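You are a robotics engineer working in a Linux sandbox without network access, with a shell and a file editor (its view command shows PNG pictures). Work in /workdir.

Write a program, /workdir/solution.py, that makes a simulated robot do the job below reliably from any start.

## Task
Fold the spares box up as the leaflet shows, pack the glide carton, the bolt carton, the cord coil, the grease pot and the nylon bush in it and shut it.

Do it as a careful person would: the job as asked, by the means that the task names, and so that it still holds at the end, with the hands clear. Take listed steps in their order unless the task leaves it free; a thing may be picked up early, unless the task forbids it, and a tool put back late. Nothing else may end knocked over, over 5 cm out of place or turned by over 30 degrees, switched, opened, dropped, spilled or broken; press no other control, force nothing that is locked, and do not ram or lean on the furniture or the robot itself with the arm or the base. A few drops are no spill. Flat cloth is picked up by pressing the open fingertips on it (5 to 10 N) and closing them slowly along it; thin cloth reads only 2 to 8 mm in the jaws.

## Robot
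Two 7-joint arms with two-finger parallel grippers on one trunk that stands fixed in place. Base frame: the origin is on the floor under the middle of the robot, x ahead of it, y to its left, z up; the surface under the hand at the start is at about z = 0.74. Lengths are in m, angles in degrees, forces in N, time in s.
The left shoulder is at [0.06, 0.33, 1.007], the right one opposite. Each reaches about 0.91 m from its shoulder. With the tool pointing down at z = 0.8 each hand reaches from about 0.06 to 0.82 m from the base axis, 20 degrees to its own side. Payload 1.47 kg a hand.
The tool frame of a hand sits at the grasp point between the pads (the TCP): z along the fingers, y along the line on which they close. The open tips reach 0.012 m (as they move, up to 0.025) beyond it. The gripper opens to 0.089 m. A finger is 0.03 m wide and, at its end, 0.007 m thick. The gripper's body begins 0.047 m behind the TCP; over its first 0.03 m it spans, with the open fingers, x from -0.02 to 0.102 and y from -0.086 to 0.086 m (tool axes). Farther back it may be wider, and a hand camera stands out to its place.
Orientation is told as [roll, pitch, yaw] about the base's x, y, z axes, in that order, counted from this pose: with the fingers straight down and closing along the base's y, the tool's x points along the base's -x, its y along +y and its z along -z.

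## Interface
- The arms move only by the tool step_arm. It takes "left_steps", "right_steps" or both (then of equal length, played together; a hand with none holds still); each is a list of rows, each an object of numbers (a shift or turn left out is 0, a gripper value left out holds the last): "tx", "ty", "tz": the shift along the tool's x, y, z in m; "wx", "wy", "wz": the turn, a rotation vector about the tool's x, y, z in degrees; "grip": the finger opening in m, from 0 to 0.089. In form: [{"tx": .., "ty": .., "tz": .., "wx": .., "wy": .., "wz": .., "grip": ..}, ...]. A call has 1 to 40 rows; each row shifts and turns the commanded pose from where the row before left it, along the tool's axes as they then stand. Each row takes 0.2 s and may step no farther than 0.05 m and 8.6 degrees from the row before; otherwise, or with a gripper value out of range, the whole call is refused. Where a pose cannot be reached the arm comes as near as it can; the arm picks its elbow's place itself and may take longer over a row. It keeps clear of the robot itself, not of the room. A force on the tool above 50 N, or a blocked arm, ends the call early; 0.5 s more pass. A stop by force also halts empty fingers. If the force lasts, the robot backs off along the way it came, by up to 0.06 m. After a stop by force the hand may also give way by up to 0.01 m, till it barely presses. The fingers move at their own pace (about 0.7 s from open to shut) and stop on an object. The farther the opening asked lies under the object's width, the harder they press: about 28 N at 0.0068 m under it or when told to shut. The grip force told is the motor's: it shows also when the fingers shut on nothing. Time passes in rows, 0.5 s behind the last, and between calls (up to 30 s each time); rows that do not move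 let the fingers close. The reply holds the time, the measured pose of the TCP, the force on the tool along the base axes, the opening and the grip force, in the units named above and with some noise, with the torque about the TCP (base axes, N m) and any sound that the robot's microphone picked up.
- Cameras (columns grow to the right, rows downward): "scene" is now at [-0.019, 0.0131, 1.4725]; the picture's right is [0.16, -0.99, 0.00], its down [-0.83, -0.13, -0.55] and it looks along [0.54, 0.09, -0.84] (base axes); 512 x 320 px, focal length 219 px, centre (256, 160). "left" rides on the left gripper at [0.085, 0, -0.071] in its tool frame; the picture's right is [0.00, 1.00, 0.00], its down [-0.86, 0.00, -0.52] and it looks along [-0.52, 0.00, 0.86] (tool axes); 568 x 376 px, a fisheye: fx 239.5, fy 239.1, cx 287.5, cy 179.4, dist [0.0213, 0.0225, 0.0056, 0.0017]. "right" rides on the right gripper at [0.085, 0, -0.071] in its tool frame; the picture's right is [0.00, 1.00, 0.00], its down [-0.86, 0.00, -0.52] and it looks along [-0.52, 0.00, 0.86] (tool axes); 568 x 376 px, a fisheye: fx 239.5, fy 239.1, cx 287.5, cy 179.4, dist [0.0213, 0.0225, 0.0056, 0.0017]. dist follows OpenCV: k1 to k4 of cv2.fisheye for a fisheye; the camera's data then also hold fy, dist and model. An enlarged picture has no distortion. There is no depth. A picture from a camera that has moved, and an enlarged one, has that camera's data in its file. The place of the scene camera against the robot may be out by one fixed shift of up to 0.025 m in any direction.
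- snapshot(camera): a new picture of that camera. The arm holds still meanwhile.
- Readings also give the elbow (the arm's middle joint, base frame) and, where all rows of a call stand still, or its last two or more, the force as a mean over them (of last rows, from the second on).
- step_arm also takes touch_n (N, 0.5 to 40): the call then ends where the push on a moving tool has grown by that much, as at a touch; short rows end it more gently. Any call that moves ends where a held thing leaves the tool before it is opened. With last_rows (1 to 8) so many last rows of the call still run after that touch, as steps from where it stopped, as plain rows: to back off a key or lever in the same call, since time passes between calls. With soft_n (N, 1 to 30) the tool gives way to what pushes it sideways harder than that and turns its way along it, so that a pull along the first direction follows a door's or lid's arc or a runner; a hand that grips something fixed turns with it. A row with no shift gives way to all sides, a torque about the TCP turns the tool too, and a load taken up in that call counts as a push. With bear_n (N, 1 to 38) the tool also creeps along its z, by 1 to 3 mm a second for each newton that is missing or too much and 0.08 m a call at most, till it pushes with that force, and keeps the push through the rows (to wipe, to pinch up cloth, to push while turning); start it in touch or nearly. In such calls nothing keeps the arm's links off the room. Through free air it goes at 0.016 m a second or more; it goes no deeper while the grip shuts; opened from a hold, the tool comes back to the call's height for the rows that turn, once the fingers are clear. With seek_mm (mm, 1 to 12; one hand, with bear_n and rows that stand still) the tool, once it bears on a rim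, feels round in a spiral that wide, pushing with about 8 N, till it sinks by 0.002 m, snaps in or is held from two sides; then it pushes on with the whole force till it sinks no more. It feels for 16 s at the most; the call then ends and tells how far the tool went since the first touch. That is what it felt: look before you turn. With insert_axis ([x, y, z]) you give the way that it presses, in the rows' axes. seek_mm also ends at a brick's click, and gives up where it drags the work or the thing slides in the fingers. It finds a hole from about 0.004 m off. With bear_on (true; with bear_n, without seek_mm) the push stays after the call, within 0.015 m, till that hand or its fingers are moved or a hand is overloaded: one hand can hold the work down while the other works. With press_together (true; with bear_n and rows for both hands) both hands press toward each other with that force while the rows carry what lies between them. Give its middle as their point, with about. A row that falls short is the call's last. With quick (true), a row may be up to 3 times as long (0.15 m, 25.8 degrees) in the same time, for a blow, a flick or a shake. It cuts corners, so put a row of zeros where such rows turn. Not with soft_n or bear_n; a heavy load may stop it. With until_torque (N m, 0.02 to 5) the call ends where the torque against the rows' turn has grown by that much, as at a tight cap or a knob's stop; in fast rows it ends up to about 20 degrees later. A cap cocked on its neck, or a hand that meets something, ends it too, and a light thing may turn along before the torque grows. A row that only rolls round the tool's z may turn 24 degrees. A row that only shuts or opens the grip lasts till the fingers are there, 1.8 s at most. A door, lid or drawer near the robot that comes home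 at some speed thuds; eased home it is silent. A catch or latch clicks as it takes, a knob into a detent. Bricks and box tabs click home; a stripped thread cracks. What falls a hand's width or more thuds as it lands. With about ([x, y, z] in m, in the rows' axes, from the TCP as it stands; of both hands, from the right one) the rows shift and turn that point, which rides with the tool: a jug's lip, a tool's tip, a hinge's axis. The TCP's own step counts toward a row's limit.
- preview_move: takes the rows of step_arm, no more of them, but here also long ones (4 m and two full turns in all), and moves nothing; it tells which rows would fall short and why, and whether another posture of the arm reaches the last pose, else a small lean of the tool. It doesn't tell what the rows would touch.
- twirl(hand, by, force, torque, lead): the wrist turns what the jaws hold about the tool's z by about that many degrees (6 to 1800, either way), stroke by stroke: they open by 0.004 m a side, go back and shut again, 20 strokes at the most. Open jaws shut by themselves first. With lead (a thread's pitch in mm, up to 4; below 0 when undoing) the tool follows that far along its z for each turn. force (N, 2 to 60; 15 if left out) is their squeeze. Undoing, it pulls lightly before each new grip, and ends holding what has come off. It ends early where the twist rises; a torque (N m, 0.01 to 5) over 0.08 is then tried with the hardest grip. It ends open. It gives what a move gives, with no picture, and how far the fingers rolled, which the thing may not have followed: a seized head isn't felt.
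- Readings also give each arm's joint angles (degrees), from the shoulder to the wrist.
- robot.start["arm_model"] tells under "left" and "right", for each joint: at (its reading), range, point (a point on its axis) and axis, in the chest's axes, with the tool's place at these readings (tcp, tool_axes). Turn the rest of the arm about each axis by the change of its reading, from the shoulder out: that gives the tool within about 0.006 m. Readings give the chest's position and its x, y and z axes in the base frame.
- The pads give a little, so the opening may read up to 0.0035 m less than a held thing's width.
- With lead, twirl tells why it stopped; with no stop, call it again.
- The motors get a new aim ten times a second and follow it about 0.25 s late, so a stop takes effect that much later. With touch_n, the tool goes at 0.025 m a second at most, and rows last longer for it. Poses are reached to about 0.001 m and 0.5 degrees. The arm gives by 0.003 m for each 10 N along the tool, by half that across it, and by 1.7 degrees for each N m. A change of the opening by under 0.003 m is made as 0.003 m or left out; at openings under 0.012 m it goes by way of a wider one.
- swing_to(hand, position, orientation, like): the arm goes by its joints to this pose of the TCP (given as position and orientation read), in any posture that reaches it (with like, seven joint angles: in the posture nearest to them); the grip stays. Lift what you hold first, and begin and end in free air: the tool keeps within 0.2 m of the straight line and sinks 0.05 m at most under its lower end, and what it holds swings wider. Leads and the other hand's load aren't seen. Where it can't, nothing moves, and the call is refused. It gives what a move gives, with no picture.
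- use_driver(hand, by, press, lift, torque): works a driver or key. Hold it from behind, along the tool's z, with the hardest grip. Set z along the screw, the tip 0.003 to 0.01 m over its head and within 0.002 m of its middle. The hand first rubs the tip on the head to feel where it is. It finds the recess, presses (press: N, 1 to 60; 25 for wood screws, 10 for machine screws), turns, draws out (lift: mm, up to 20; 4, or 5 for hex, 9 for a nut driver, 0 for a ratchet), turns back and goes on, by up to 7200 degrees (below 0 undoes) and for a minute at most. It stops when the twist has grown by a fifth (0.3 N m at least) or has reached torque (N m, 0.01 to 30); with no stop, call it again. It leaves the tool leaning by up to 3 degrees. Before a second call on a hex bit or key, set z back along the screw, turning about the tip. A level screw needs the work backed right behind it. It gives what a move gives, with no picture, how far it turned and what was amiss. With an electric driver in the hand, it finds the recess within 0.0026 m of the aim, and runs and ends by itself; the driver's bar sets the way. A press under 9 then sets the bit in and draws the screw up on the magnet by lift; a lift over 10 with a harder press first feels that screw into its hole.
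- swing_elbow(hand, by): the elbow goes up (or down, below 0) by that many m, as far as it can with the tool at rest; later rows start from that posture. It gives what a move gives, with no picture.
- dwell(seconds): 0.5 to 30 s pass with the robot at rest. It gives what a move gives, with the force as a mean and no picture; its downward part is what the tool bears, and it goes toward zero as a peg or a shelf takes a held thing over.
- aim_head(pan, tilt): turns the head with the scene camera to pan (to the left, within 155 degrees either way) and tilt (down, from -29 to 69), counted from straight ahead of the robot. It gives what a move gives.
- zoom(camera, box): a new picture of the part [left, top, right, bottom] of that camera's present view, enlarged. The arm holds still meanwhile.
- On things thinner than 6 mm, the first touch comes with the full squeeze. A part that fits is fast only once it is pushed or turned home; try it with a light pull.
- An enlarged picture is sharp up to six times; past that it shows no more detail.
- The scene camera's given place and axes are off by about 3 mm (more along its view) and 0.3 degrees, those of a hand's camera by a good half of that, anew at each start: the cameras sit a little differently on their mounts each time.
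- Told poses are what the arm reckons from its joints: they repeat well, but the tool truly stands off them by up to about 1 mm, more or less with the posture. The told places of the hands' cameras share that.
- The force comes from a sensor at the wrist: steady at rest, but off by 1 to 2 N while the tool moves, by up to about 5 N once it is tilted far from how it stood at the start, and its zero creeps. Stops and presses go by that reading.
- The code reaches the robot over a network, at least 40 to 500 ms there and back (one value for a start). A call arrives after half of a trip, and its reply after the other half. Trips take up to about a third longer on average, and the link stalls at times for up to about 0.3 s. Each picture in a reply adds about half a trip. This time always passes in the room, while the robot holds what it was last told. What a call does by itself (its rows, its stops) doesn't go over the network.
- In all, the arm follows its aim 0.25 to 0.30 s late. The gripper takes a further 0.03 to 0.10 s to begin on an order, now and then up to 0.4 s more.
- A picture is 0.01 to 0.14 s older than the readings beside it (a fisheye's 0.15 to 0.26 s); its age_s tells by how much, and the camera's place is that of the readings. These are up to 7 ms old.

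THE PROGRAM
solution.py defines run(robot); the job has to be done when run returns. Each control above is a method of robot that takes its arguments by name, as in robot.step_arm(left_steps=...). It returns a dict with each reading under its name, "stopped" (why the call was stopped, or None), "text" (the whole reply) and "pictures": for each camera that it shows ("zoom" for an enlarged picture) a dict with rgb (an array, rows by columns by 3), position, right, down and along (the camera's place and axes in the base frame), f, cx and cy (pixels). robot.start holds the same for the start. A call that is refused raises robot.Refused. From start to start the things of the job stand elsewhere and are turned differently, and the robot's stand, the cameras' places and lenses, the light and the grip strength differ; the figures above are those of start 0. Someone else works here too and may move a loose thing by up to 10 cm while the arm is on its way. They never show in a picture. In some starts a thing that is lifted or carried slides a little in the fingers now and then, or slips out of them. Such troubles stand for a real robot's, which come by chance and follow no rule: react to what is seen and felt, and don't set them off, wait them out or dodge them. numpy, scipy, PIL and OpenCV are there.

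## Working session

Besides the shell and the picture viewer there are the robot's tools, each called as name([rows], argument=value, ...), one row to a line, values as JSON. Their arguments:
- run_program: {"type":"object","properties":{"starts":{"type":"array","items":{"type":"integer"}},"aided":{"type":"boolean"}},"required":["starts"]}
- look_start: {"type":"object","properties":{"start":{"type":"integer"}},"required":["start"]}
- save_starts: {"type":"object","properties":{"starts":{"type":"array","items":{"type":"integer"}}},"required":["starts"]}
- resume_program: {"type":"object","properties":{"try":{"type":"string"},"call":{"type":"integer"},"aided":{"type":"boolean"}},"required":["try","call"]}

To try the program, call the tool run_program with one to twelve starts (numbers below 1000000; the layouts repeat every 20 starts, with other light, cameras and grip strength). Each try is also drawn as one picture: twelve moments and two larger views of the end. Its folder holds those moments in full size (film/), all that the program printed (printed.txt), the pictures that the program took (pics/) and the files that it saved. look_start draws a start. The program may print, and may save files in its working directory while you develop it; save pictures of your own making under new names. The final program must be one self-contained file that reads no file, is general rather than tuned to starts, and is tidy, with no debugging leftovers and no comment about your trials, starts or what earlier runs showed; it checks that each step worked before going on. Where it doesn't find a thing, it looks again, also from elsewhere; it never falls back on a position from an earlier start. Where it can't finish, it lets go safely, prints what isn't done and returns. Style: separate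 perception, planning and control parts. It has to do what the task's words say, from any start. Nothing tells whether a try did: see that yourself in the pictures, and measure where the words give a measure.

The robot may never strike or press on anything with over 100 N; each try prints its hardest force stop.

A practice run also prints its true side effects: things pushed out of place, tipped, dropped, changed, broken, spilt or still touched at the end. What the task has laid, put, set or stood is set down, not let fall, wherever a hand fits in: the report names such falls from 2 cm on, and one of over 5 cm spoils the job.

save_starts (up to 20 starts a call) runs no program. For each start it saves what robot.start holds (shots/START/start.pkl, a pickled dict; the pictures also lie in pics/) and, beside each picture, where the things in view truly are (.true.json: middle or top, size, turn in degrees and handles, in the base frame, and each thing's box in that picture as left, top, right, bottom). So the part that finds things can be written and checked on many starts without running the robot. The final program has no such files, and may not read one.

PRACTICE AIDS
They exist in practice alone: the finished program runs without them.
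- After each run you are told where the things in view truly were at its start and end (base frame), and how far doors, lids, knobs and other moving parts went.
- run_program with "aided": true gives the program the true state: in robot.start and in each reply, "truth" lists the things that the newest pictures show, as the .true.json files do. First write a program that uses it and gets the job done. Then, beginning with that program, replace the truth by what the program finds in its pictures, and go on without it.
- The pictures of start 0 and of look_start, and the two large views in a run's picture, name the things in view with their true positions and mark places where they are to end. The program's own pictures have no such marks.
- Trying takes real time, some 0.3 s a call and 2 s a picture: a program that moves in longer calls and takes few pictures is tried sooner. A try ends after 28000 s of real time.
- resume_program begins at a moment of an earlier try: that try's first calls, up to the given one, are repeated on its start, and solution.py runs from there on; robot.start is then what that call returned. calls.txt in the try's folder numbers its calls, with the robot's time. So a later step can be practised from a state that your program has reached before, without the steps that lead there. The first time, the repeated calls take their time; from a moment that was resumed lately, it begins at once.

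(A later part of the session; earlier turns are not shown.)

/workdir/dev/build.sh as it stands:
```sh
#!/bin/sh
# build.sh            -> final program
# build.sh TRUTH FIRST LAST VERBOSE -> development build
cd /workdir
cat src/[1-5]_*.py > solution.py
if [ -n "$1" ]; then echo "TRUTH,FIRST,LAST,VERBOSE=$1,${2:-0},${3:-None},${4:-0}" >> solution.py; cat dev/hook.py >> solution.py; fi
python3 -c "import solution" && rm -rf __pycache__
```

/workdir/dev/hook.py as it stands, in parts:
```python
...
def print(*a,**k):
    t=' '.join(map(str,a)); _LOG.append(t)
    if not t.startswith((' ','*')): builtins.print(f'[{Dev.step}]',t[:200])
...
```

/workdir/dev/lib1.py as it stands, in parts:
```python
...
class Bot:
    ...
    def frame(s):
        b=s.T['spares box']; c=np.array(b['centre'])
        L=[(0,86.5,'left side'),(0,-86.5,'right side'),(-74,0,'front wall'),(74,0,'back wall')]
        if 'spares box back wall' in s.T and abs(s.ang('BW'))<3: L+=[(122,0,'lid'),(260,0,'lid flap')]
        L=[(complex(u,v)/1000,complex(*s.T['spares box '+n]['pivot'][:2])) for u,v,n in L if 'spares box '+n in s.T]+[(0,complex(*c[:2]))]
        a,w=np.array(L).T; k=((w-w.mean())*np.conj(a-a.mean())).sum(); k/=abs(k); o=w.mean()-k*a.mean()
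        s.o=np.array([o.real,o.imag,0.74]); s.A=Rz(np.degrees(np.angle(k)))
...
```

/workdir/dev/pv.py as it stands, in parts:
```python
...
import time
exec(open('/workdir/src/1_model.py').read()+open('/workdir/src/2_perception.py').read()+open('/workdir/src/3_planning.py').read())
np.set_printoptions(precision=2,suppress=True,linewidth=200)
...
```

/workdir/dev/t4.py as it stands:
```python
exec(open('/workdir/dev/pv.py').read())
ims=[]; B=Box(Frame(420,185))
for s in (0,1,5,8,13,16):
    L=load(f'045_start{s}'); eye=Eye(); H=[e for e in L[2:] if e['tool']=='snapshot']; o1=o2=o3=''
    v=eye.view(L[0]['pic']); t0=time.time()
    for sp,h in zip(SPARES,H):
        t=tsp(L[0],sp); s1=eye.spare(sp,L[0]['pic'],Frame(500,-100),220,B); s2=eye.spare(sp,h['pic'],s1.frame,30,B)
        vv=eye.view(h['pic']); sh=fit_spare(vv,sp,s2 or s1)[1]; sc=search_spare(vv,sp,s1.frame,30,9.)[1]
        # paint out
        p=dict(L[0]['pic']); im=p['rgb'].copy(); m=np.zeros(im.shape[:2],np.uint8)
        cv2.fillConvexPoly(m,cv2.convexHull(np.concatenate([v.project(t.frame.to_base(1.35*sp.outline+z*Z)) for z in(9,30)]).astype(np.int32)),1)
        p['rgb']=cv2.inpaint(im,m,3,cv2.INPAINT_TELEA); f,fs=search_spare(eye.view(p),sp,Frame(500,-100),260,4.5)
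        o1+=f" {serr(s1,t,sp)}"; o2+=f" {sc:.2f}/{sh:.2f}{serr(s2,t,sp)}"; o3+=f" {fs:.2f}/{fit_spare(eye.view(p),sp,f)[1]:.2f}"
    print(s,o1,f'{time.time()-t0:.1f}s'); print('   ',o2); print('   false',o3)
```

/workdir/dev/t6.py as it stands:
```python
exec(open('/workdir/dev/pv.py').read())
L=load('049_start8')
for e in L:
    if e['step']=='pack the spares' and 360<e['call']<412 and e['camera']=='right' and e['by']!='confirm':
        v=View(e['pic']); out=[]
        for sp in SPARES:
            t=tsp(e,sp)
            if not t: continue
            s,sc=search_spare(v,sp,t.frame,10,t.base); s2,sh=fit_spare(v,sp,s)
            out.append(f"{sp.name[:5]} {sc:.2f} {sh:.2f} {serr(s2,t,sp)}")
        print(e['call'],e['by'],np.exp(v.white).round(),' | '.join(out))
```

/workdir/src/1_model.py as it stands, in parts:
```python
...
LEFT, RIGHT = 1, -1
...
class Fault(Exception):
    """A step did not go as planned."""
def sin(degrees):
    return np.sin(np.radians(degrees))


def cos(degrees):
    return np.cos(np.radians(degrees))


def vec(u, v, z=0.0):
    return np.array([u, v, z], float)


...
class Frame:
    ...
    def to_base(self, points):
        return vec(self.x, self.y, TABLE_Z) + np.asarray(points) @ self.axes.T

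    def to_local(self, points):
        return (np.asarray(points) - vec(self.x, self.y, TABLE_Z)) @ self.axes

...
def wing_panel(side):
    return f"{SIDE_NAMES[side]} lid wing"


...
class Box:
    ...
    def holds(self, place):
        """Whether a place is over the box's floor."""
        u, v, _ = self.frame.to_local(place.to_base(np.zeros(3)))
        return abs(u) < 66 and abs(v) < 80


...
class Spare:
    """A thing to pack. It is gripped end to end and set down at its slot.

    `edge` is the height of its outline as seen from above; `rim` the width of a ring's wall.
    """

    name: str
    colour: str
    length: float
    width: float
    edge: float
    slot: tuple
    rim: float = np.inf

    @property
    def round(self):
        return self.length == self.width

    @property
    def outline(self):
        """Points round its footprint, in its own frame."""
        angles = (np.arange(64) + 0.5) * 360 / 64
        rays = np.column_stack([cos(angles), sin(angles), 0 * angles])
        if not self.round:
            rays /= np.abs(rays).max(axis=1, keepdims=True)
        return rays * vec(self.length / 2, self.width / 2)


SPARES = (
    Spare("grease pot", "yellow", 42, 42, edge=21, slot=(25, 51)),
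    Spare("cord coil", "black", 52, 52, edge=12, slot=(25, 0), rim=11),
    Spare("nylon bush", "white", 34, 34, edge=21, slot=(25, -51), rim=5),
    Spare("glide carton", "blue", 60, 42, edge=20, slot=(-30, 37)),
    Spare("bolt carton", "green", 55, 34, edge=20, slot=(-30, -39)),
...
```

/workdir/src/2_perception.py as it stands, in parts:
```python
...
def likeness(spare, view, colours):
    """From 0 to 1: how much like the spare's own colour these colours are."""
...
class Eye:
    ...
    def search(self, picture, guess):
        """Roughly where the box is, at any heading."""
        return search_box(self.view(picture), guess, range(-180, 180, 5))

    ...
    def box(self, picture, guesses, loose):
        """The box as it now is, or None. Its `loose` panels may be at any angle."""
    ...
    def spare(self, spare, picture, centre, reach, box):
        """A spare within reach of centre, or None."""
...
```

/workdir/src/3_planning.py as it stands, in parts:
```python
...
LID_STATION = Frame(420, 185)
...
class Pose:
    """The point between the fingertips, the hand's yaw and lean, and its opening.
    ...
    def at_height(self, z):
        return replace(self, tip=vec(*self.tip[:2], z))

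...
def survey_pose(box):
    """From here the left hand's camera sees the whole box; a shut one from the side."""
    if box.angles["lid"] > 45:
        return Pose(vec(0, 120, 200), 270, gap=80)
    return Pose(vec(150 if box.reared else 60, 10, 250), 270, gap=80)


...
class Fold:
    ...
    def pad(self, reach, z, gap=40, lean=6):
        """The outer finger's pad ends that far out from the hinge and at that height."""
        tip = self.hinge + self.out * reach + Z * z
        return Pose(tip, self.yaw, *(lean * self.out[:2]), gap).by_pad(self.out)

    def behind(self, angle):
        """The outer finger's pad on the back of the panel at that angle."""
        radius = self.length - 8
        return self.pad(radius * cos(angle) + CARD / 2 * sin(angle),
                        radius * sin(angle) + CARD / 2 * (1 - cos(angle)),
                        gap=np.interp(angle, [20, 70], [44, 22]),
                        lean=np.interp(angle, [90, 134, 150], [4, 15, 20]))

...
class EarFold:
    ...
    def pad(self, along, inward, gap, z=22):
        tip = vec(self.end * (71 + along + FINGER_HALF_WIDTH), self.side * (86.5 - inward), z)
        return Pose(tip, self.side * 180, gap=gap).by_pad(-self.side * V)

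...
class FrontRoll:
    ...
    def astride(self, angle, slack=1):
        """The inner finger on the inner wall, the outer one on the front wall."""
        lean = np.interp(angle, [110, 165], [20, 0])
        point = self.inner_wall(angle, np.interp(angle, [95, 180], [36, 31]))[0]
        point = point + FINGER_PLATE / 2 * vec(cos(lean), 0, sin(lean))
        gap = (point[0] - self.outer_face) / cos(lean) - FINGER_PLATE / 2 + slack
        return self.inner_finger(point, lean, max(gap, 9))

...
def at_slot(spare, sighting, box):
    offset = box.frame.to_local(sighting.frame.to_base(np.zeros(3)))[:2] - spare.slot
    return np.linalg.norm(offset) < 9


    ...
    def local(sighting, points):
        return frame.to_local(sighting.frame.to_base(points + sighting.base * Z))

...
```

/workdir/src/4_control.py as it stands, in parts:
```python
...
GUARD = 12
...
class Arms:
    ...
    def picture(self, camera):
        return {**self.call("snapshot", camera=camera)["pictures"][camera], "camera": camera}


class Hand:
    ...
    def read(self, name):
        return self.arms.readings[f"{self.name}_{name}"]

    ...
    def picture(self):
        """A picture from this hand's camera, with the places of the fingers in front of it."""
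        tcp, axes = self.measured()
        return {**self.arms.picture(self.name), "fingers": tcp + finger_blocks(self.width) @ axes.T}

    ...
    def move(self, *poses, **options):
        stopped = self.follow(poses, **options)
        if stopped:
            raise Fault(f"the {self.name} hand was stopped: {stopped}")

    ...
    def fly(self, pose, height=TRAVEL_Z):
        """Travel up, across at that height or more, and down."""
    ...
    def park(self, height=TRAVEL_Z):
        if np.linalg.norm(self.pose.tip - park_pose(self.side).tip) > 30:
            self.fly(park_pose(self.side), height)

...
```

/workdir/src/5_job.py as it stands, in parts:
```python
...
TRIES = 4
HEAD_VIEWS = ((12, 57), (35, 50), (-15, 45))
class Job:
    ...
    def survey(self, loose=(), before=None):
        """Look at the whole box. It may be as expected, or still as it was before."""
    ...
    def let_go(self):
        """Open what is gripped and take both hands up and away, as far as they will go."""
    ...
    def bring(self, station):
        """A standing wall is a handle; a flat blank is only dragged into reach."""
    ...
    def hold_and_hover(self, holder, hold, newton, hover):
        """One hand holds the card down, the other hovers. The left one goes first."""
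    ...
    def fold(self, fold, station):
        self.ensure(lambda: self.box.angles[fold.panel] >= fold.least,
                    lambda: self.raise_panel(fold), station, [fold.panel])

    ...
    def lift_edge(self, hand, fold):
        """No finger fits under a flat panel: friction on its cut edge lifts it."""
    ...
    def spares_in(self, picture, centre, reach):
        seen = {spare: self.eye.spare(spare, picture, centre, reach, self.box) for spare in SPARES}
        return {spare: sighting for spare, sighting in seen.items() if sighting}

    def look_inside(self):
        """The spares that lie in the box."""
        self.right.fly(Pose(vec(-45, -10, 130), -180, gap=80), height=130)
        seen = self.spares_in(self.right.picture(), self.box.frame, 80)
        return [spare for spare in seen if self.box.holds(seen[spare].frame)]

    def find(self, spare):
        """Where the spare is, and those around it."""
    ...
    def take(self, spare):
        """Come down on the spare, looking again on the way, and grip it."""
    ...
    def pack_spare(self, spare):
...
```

```bash
cd /workdir && cat > dev/ed.py <<'E'
def sub(path,a,b):
    path='/workdir/src/'+{1:'1_model',2:'2_perception',3:'3_planning',4:'4_control',5:'5_job'}[path]+'.py'
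    s=open(path).read(); assert s.count(a)==1,(path,s.count(a),a); open(path,'w').write(s.replace(a,b))
E
python3 - <<'E'
import sys; sys.path.insert(0,'dev')
from ed import sub
sub(2,'''        body = (outside < 0) & (outside > -spare.rim)
        scores = [cv2.matchTemplate(like, (body / body.sum() - other / other.sum()).astype(np.float32),
                                    cv2.TM_CCORR)
                  for other in ((outside > 2) & (outside < 14), outside < -spare.rim - 2)
                  if other.any()]
        _, score, _, (column, row) = cv2.minMaxLoc(np.min(scores, axis=0) * ~unseen)
''','''        body, around, hole = (part / max(part.sum(), 1) for part in (
            (outside < 0) & (outside > -spare.rim), (outside > 2) & (outside < 14),
            outside < -spare.rim - 2))
        stencil = (body - around - 0.4 * hole).astype(np.float32)
        _, score, _, (column, row) = cv2.minMaxLoc(
            cv2.matchTemplate(like, stencil, cv2.TM_CCORR) * ~unseen)
''')
sub(2,'''        """A spare within reach of centre, or None."""''','''        """A spare within reach of centre, or None. A wide search needs a better likeness."""''')
sub(2,'''        return sighting if score > 0.25 and share > 0.45 else None''','''        least = np.interp(reach, [20, 220], [0.15, 0.35])
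        return sighting if score > least and share > 0.45 else None''')
E
python3 dev/t6.py | cut -c1-140; python3 dev/t4.py
```

```text
363 look_inside [185. 172. 163.] greas 0.50 1.00 (+0.6,-0.6,+0,b+0) | cord  -0.00 0.00 (-10.0,-10.0,+0,b+0) | nylon -0.00 0.00 (-10.0,-10.0,
365 find [219. 203. 192.] greas 0.79 1.00 (+1.2,-1.8,+0,b+0) | cord  0.62 0.83 (+1.4,-0.5,+0,b+0) | nylon 0.58 1.00 (+0.6,-0.1,+0,b+0) | gli
367 take [214. 199. 188.] greas 0.00 0.00 (-10.0,-10.0,+0,b+0) | cord  0.77 0.79 (+0.7,+0.8,+0,b+0) | nylon 0.40 0.32 (+1.1,+2.4,+0,b+0) | g
369 take [218. 202. 191.] greas 0.00 0.00 (-10.0,-10.0,+0,b+0) | cord  0.55 0.82 (+0.6,-2.4,+0,b+0) | nylon -0.00 0.52 (-27.6,-12.8,+0,b+0) 
381 look_inside [187. 174. 164.] greas 0.49 1.00 (+0.5,-0.1,+0,b+0) | cord  0.63 0.78 (+1.2,+0.5,+0,b+0) | nylon -0.00 0.00 (-10.0,-10.0,+0,
383 find [210. 195. 184.] greas 0.87 1.00 (+0.9,-1.7,+0,b+0) | cord  0.61 0.71 (+2.0,-3.7,+0,b+0) | nylon 0.58 1.00 (+0.2,-0.0,+0,b+0) | gli
385 take [206. 192. 182.] greas 0.00 0.00 (-10.0,-10.0,+0,b+0) | cord  -0.00 0.00 (-10.0,-10.0,+0,b+0) | nylon 0.56 1.00 (+0.5,+2.1,+0,b+0) 
387 take [195. 182. 174.] greas 0.00 0.00 (-10.0,-10.0,+0,b+0) | cord  -0.00 0.00 (-10.0,-10.0,+0,b+0) | nylon 0.27 1.00 (+0.6,+1.8,+0,b+0) 
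393 look_inside [191. 177. 167.] greas 0.53 1.00 (+0.4,-0.4,+0,b+0) | cord  0.62 0.78 (+1.1,+0.1,+0,b+0) | nylon -0.00 0.00 (-10.0,-10.0,+0,
395 find [230. 214. 202.] greas 0.88 1.00 (+0.8,-1.8,+0,b+0) | cord  0.61 0.71 (+1.9,-4.1,+0,b+0) | nylon 0.58 1.00 (+0.2,-0.3,+0,b+0) | gli
397 find [175. 162. 153.] greas 0.76 1.00 (+1.1,-0.1,+0,b+0) | cord  0.65 0.82 (+0.9,+0.9,+0,b+0) | nylon 0.53 0.62 (+0.6,-2.0,+0,b+0) | gli
399 take [178. 165. 159.] greas 0.64 1.00 (-0.2,+2.2,+0,b+0) | cord  0.37 0.74 (+0.1,-1.2,+0,b+0) | nylon -0.00 0.00 (-10.0,-10.0,+0,b+0) | 
405 look_inside [211. 195. 186.] greas 0.79 1.00 (+0.5,-0.9,+0,b+0) | cord  0.62 0.77 (+1.2,-0.3,+0,b+0) | nylon -0.00 0.00 (-10.0,-10.0,+0,
407 find [211. 196. 185.] greas 0.87 1.00 (+0.8,-0.9,+0,b+0) | cord  0.61 0.66 (+0.5,+2.1,+0,b+0) | nylon 0.59 1.00 (+0.3,+0.1,+0,b+0) | gli
409 find [173. 160. 152.] greas 0.78 1.00 (+1.3,-0.5,+0,b+0) | cord  0.66 0.79 (+0.9,+0.6,+0,b+0) | nylon 0.54 0.68 (+0.7,-2.2,+0,b+0) | gli
411 take [187. 173. 167.] greas 0.63 1.00 (+0.1,+2.2,+0,b+0) | cord  0.36 0.57 (+0.8,+1.6,+0,b+0) | nylon -0.00 0.00 (-10.0,-10.0,+0,b+0) | 
0  (-0.8,+0.8,+0,b+0) (+0.0,+0.4,+0,b+0) (-0.3,+0.4,+0,b+0) (+1.3,+0.2,-0,b+0) (+0.8,+0.8,-0,b+0) 1.0s
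     0.94/1.00(-0.5,+1.0,+0,b+0) 0.72/0.85(-0.5,-2.1,+0,b+0) 0.63/1.00(-0.4,-0.2,+0,b+0) 0.69/1.00(+1.0,+0.1,-0,b+0) 0.69/1.00(+0.9,-0.3,+0,b+0)
   false  0.04/0.50 0.24/0.51 0.22/0.56 0.03/0.00 0.00/0.00
1  (+1.7,+1.4,+0,b+0) (-0.8,+1.8,+0,b+0) (+1.4,+1.9,+0,b+0) (+1.8,+1.0,-1,b+0) (+0.9,+2.5,-1,b+0) 1.0s
     0.94/1.00(-3.2,+1.5,+0,b+0) 0.78/0.87(-2.8,+0.7,+0,b+0) 0.64/1.00(-1.8,+0.2,+0,b+0) 0.68/0.81(+2.5,+0.3,-0,b+0) 0.53/0.76(+1.6,-0.0,+0,b+0)
   false  0.05/0.35 0.25/0.56 0.21/0.72 0.05/0.00 0.01/0.03
5  (+1.8,+1.3,+0,b+0) (+0.8,+1.0,+0,b+0) (+1.2,+1.7,+0,b+0) (+1.9,+1.0,+0,b+0) (+2.0,+1.6,+0,b+0) 0.9s
     0.96/1.00(-1.8,+0.8,+0,b+0) 0.73/0.92(-1.8,-1.4,+0,b+0) 0.62/1.00(-1.3,+0.7,+0,b+0) 0.71/1.00(+0.5,+0.4,-0,b+0) 0.48/0.72(+1.1,+0.3,+0,b+0)
   false  0.05/0.42 0.23/0.63 0.17/0.58 0.10/0.79 0.00/0.00
8  (+2.0,-0.3,+0,b+0) (+1.4,-0.6,+0,b+0) (+0.4,-0.2,+0,b+0) (+2.2,-0.9,-0,b+0) (+1.9,+0.4,-0,b+0) 1.0s
     0.93/1.00(+1.4,+2.0,+0,b+0) 0.72/0.87(+0.8,+0.9,+0,b+0) 0.64/1.00(+1.0,+1.5,+0,b+0) 0.77/1.00(+2.5,+0.3,-1,b+0) 0.70/1.00(+2.1,-0.3,-0,b+0)
   false  0.03/0.65 0.26/0.51 0.19/0.57 0.06/0.00 0.00/0.00
13  (+1.5,-0.8,+0,b+0) (+0.3,-0.2,+0,b+0) (+0.1,-1.1,+0,b+0) (+1.4,-0.8,+0,b+0) (+1.4,-0.2,+0,b+0) 0.9s
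     0.95/1.00(+0.9,-0.3,+0,b+0) 0.79/0.92(-0.3,-1.8,+0,b+0) 0.57/1.00(+1.4,-0.9,+0,b+0) 0.75/1.00(+0.8,-0.3,-0,b+0) 0.71/1.00(+0.6,-0.5,+0,b+0)
   false  0.04/0.45 0.27/0.42 0.17/0.59 0.03/0.00 0.00/0.00
16  (+1.0,+0.8,+0,b+0) (+1.0,+1.7,+0,b+0) (+0.7,+0.7,+0,b+0) (+1.4,+1.1,+0,b+0) (+1.8,+1.7,-0,b+0) 1.0s
     0.77/1.00(-1.0,+1.3,+0,b+0) 0.76/0.95(-2.6,-2.0,+0,b+0) 0.68/1.00(-2.2,-0.3,+0,b+0) 0.73/1.00(+0.8,+0.7,-0,b+0) 0.46/0.72(+1.1,+0.7,+1,b+0)
   false  0.05/0.41 0.25/0.61 0.19/0.62 0.04/0.21 0.00/0.00
```

```bash
cd /workdir && python3 - <<'E'
import sys; sys.path.insert(0,'dev')
from ed import sub
sub(3,'''def survey_pose(box):
    """From here the left hand's camera sees the whole box; a shut one from the side."""
    if box.angles["lid"] > 45:
        return Pose(vec(0, 120, 200), 270, gap=80)
    return Pose(vec(150 if box.reared else 60, 10, 250), 270, gap=80)
''','''def survey_pose(box, loose):
    """From here the left hand's camera sees the whole box, and no loose wing edge-on."""
    if box.angles["lid"] > 45:
        return Pose(vec(0, 120, 200), 270, gap=80)
    side = RIGHT if wing_panel(LEFT) in loose else LEFT
    return Pose(vec(150 if box.reared else 60, side * 10, 250), 180 + side * 90, gap=80)


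def calibration_poses(side):
    """Views of the flat blank from several sides."""
    if side == LEFT:
        return [Pose(vec(40, 0, 250), yaw, gap=80) for yaw in (90, 180, 270)]
    return [Pose(vec(60, -110, 180), yaw, gap=80) for yaw in (-180, -250)]
''')
sub(3,'''    def bend(self):
        angles = [*np.arange(15, self.over, 5), self.over]
        return [self.pad(self.length - 3, 3, 44)] + [self.behind(a) for a in angles]
''','''    def astride(self, angle):
        """Open fingers round the edge of the panel at that angle."""
        return self.pad(self.length * cos(angle) + 8, max(3, 30 * sin(angle - 20)), 44)

    def bend(self, start):
        under = [self.pad(self.length - 3, 3, 44)] * (start < 20)
        angles = [*np.arange(max(start, 15), self.over, 5), self.over]
        return under + [self.behind(a) for a in angles]
''')
sub(3,"over=161, hold=10, least=90,","over=161, hold=10, least=88,")
sub(3,'''def at_slot(spare, sighting, box):
    offset = box.frame.to_local(sighting.frame.to_base(np.zeros(3)))[:2] - spare.slot
    return np.linalg.norm(offset) < 9
''','''def at_slot(spare, sighting, frame):
    offset = frame.to_local(sighting.frame.to_base(np.zeros(3)))[:2] - spare.slot
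    return np.linalg.norm(offset) < 10
''')
sub(3,'''    neighbours = [local(sighting, other.outline) for other, sighting in seen.items()
                  if other != spare]
''','''    neighbours = [rim(134, 172, False)] + [
        local(sighting, other.outline) for other, sighting in seen.items() if other != spare]
''')
sub(1,'''        angles = (np.arange(64) + 0.5) * 360 / 64
        rays = np.column_stack([cos(angles), sin(angles), 0 * angles])
        if not self.round:
            rays /= np.abs(rays).max(axis=1, keepdims=True)
        return rays * vec(self.length / 2, self.width / 2)
''','''        return rim(self.length, self.width, self.round)
''')
sub(1,'''@dataclass(frozen=True)
class Spare:''','''def rim(length, width, rounded):
    """Points round an ellipse or a rectangle about the origin."""
    angles = (np.arange(64) + 0.5) * 360 / 64
    rays = np.column_stack([cos(angles), sin(angles), 0 * angles])
    if not rounded:
        rays /= np.abs(rays).max(axis=1, keepdims=True)
    return rays * vec(length / 2, width / 2)


@dataclass(frozen=True)
class Spare:''')
sub(5,'''        """Find the blank, and learn from it how the left hand's camera is mounted."""
        for view in HEAD_VIEWS:
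            self.search(view)
            pictures = []
            with suppress(Fault):
                for yaw in (90, 180, 270):
                    self.left.fly(Pose(vec(40, 0, 250), yaw, gap=80))
                    pictures.append(self.left.picture())
                if self.eye.calibrate(pictures, self.box):
                    return self.survey()
        raise Fault("the blank is not to be seen")
''','''        """Find the blank, and learn from it how the hands' cameras are mounted."""
        for view in HEAD_VIEWS:
            self.search(view)
            if self.calibrate(self.left, play=15):
                self.survey()
                self.left.park()
                self.calibrate(self.right, play=1)
                return self.right.park()
        raise Fault("the blank is not to be seen")

    def calibrate(self, hand, play):
        pictures = []
        for pose in calibration_poses(hand.side):
            with suppress(Fault):
                hand.fly(pose)
            pictures.append(hand.picture())
        return self.eye.calibrate(pictures, self.box, play)
''')
sub(5,"survey_pose(self.box))","survey_pose(self.box, loose))")
sub(5,'''        beyond = fold.length + 8
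        self.hold_and_hover(holder, fold.holder, 26, fold.pad(beyond, 100))
        if self.box.angles[fold.panel] < 8:
            self.lift_edge(worker, fold)
        worker.move(fold.pad(beyond, 3, 44), step=10)
        worker.move(*fold.bend(), step=4, settle=2)
''','''        angle = self.box.angles[fold.panel]
        self.hold_and_hover(holder, fold.holder, 26, fold.astride(angle).at_height(100))
        if angle < 8:
            self.lift_edge(worker, fold)
        worker.move(fold.astride(angle), step=10, touch_n=GUARD)
        worker.move(*fold.bend(angle), step=4, settle=2)
''')
sub(5,'''        self.bring(LID_STATION)
        self.left.park()
        packed = []
        for _ in range(len(SPARES) + 2 * TRIES):
            waiting = [spare for spare in SPARES if spare not in packed]
            if not waiting:
                return
            try:
                self.pack_spare(waiting[0])
            except Fault as fault:
                print(f"Trying again: {fault}.")
                self.let_go()
                self.survey()
                self.bring(LID_STATION)
                self.left.park()
            packed = self.look_inside()
        if len(packed) < len(SPARES):
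            raise Fault("not in the box: " + ", ".join(s.name for s in SPARES if s not in packed))
''','''        for _ in range(len(SPARES) + 2 * TRIES):
            self.bring(LID_STATION)
            self.left.park()
            spare, seen = self.next_spare()
            if not spare:
                return
            try:
                self.pack_spare(spare, seen)
            except Fault as fault:
                print(f"Trying again: {fault}.")
                self.let_go()
                self.survey()
        raise Fault(f"the {spare.name} could not be packed")
''')
sub(5,'''    def look_inside(self):
        """The spares that lie in the box."""
        self.right.fly(Pose(vec(-45, -10, 130), -180, gap=80), height=130)
        seen = self.spares_in(self.right.picture(), self.box.frame, 80)
        return [spare for spare in seen if self.box.holds(seen[spare].frame)]
''','''    def next_spare(self):
        """The first spare that is not in its slot, if any, and what is seen around it."""
        self.right.fly(Pose(vec(-45, -10, 130), -180, gap=80), height=130)
        inside = self.spares_in(self.right.picture(), self.box.frame, 80)
        for spare in SPARES:
            seen = inside if spare in inside else self.find(spare)
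            if not at_slot(spare, seen[spare], self.box.frame):
                return spare, seen
        return None, inside
''')
sub(5,'''    def take(self, spare):
        """Come down on the spare, looking again on the way, and grip it."""
        right, seen = self.right, self.find(spare)
''','''    def take(self, spare, seen):
        """Come down on the spare, looking again on the way, and grip it."""
        right = self.right
''')
sub(5,'''    def pack_spare(self, spare):
        pick = self.take(spare)''','''    def pack_spare(self, spare, seen):
        pick = self.take(spare, seen)''')
E
sed -i 's/`rim` the width of a ring.s wall/`wall` is the width of a ring/; s/    rim: float = np.inf/    wall: float = np.inf/; s/rim=11/wall=11/; s/rim=5/wall=5/' src/1_model.py; sed -i 's/spare\.rim/spare.wall/g' src/2_perception.py; cat dev/dry.py | head -70
```

```text
# offline dry run of solution.py against a kinematic stand-in: catches Python errors and illegal rows only
import sys,pickle,os,numpy as np; sys.path.insert(0,'/workdir'); sys.dont_write_bytecode=True; os.chdir('/tmp')
import solution as S
from scipy.spatial.transform import Rotation as R
st=pickle.load(open('/workdir/shots/4/start.pkl','rb'))
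from scipy.spatial import cKDTree
def blk(x,y,z): return np.array([(a,b,c) for a in np.linspace(*x,max(2,int((x[1]-x[0])/10))) for b in np.linspace(*y,max(2,int((y[1]-y[0])/10))) for c in np.linspace(*z,max(2,int((z[1]-z[0])/10)))])
BODY=np.concatenate([blk((-37,37),(-50,50),(-150,-47)),blk((-60,-35),(-25,25),(-118,-80)),blk((37,110),(-22,22),(-98,-62)),[(52*np.cos(a),52*np.sin(a),z) for a in np.arange(0,6.28,.3) for z in range(-330,-150,12)]])
def cloud(p,A,g):
    g*=1000; f=[blk((-15,15),sorted((s*g/2,s*(g/2+12))),(-16,24)) for s in(1,-1)]+[blk((-15,15),(-45-g*.45,45+g*.45),(-47,-35))]
    return p*1000+np.concatenate([BODY]+f)@A.T
NEAR={}
def check(s,h,p,A):
    o='left' if h=='right' else 'right'
    if np.linalg.norm(p-s.r[o+'_position'])>.3: return
    B=R.from_euler('xyz',s.r[o+'_orientation'],degrees=True).as_matrix()@S.TOOL_DOWN
    d=cKDTree(cloud(np.array(s.r[o+'_position']),B,s.r[o+'_grip_width'])).query(cloud(p,A,s.r[h+'_grip_width']),distance_upper_bound=60)[0].min()
    if d<45:
        import traceback; f=[x for x in traceback.extract_stack() if x.name in vars(S.Job)][-1]; k=(S.Dev.step,f.name,f.line[:60]); NEAR[k]=min(NEAR.get(k,99),round(d))
class Rb:
    class Refused(Exception): pass
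    def __init__(s): s.start=dict(st); s.r={k:v for k,v in st.items() if k not in('pictures','truth')}; s.r.update(stopped=None,text=''); s.n=0
    def step_arm(s,**k):
        for h in('left','right'):
            rows=k.get(h+'_steps',[]); assert len(rows)<=40
            p=np.array(s.r[h+'_position']); A=R.from_euler('xyz',s.r[h+'_orientation'],degrees=True).as_matrix()@S.TOOL_DOWN
            for w in rows:
                t=np.array([w.get(x,0) for x in('tx','ty','tz')]); o=[w.get(x,0) for x in('wx','wy','wz')]
                assert np.linalg.norm(t)<=.05 and np.linalg.norm(o)<=8.6 and 0<=w.get('grip',0)<=.089
                p=p+A@t; A=A@R.from_rotvec(o,degrees=True).as_matrix(); s.r['clock']+=.2
                if 'near' in sys.argv: check(s,h,p,A)
                if 'grip' in w: s.r[h+'_grip_width']=max(w['grip'],.002)
            s.r[h+'_position']=list(p); s.r[h+'_orientation']=list(R.from_matrix(A@S.TOOL_DOWN).as_euler('xyz',degrees=True))
        s.r['clock']+=.7; return {**s.r,'text':'heard: click'}
    def dwell(s,seconds): s.r['clock']+=seconds; return dict(s.r)
    def aim_head(s,**k): return dict(s.r)
    def swing_to(s,**k): return dict(s.r)
    def snapshot(s,camera): return dict(text='',stopped=None,pictures={camera:st['pictures'][camera]})
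H,E,J=S.Hand,S.Eye,S.Job
H.press=lambda s,n:None
_p=H.push
def push(s,d,*a,**k): _p(s,d,*a,**{**k,'tries':0}); s.zero=s.zero*0+(s.arms.frame.axes@d)*5; return True
H.push=push
_g=H.grip
def grip(s,gap):
    shut=gap<s.gap; _g(s,gap)
    for d in (s.arms.readings,rb.r): d[s.name+'_gripper_force']=28*shut
    if shut: s.arms.readings[s.name+'_grip_width']=(gap+7)/1000
H.grip=grip; H.gripping=property(lambda s:s.read('gripper_force')>4)
E.calibrate=lambda s,*a:True
_b,_m,_s=E.box,E.moved,E.spare
def box(s,p,g,loose): _b(s,p,g,loose); return g[0].folded({n:{'back wall':40 if g[0].angles['lid']<45 else 90}.get(n,92) for n in loose})
E.box=box; E.moved=lambda s,*a:_m(s,*a) and False
inside=set()
def spare(s,sp,p,c,r,b):
    _s(s,sp,p,c,r,b)
    if sp in inside: return S.Sighting(S.Frame(*b.frame.to_base(S.vec(*sp.slot))[:2],90),2.8)
    return S.Sighting(S.Frame(400+40*S.SPARES.index(sp),-100,90),9.)
E.spare=spare
_ps=J.pack_spare
def ps(s,sp,*a): _ps(s,sp,*a); inside.add(sp)
J.pack_spare=ps
rb=Rb(); S.run(rb); print('dry clock',round(rb.r['clock']))
if os.path.exists('/tmp/log.txt') and 'Traceback' in open('/tmp/log.txt').read(): print(open('/tmp/log.txt').read()[-900:])
for k,v in NEAR.items(): print(v,*k)
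```

```bash
cd /workdir && sh dev/build.sh 0 0 None 2 && python3 dev/dry.py near 2>&1 | tail -20
```

```text
12 fold the lid flap raise_panel worker.move(*fold.bend(angle), step=4, settle=2)
12 fold the lid flap raise_panel worker.move(*fold.unbend())
37 fold the lid flap raise_panel holder.lift_off()
19 fold the lid flap survey self.right.park()
39 fold the left lid wing lift_edge hand.move(*fold.edge_arc(hand.pose), settle=2)
42 fold the left lid wing lift_edge hand.shift(26 * fold.out, step=5, settle=1)
21 fold the left lid wing raise_panel worker.move(*fold.bend(angle), step=4, settle=2)
22 fold the left lid wing raise_panel worker.move(*fold.unbend())
39 fold the right lid wing lift_edge hand.move(*fold.edge_arc(hand.pose), settle=2)
42 fold the right lid wing lift_edge hand.shift(26 * fold.out, step=5, settle=1)
21 fold the right lid wing raise_panel worker.move(*fold.bend(angle), step=4, settle=2)
22 fold the right lid wing raise_panel worker.move(*fold.unbend())
32 pack the spares next_spare self.right.fly(Pose(vec(-45, -10, 130), -180, gap=80), heigh
38 shut the lid tuck_lid right.move(before_flap(-90, 66), step=10)
9 shut the lid tuck_lid right.move(*[before_flap(u, z) for u, z in ((-82, 60), (-74,
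6 shut the lid tuck_lid left.move(*[on_lid(a) for a in (20, 15, 11)], step=2, settle
10 shut the lid tuck_lid right.shift(vec(-25, 0, 2), step=5)
25 shut the lid tuck_lid left.move(on_lid(6), on_lid(2), step=2, settle=2)
23 shut the lid tuck_lid left.shift(30 * Z, step=3)
38 shut the lid tuck_lid right.shift(vec(-10, -60, 60))
```

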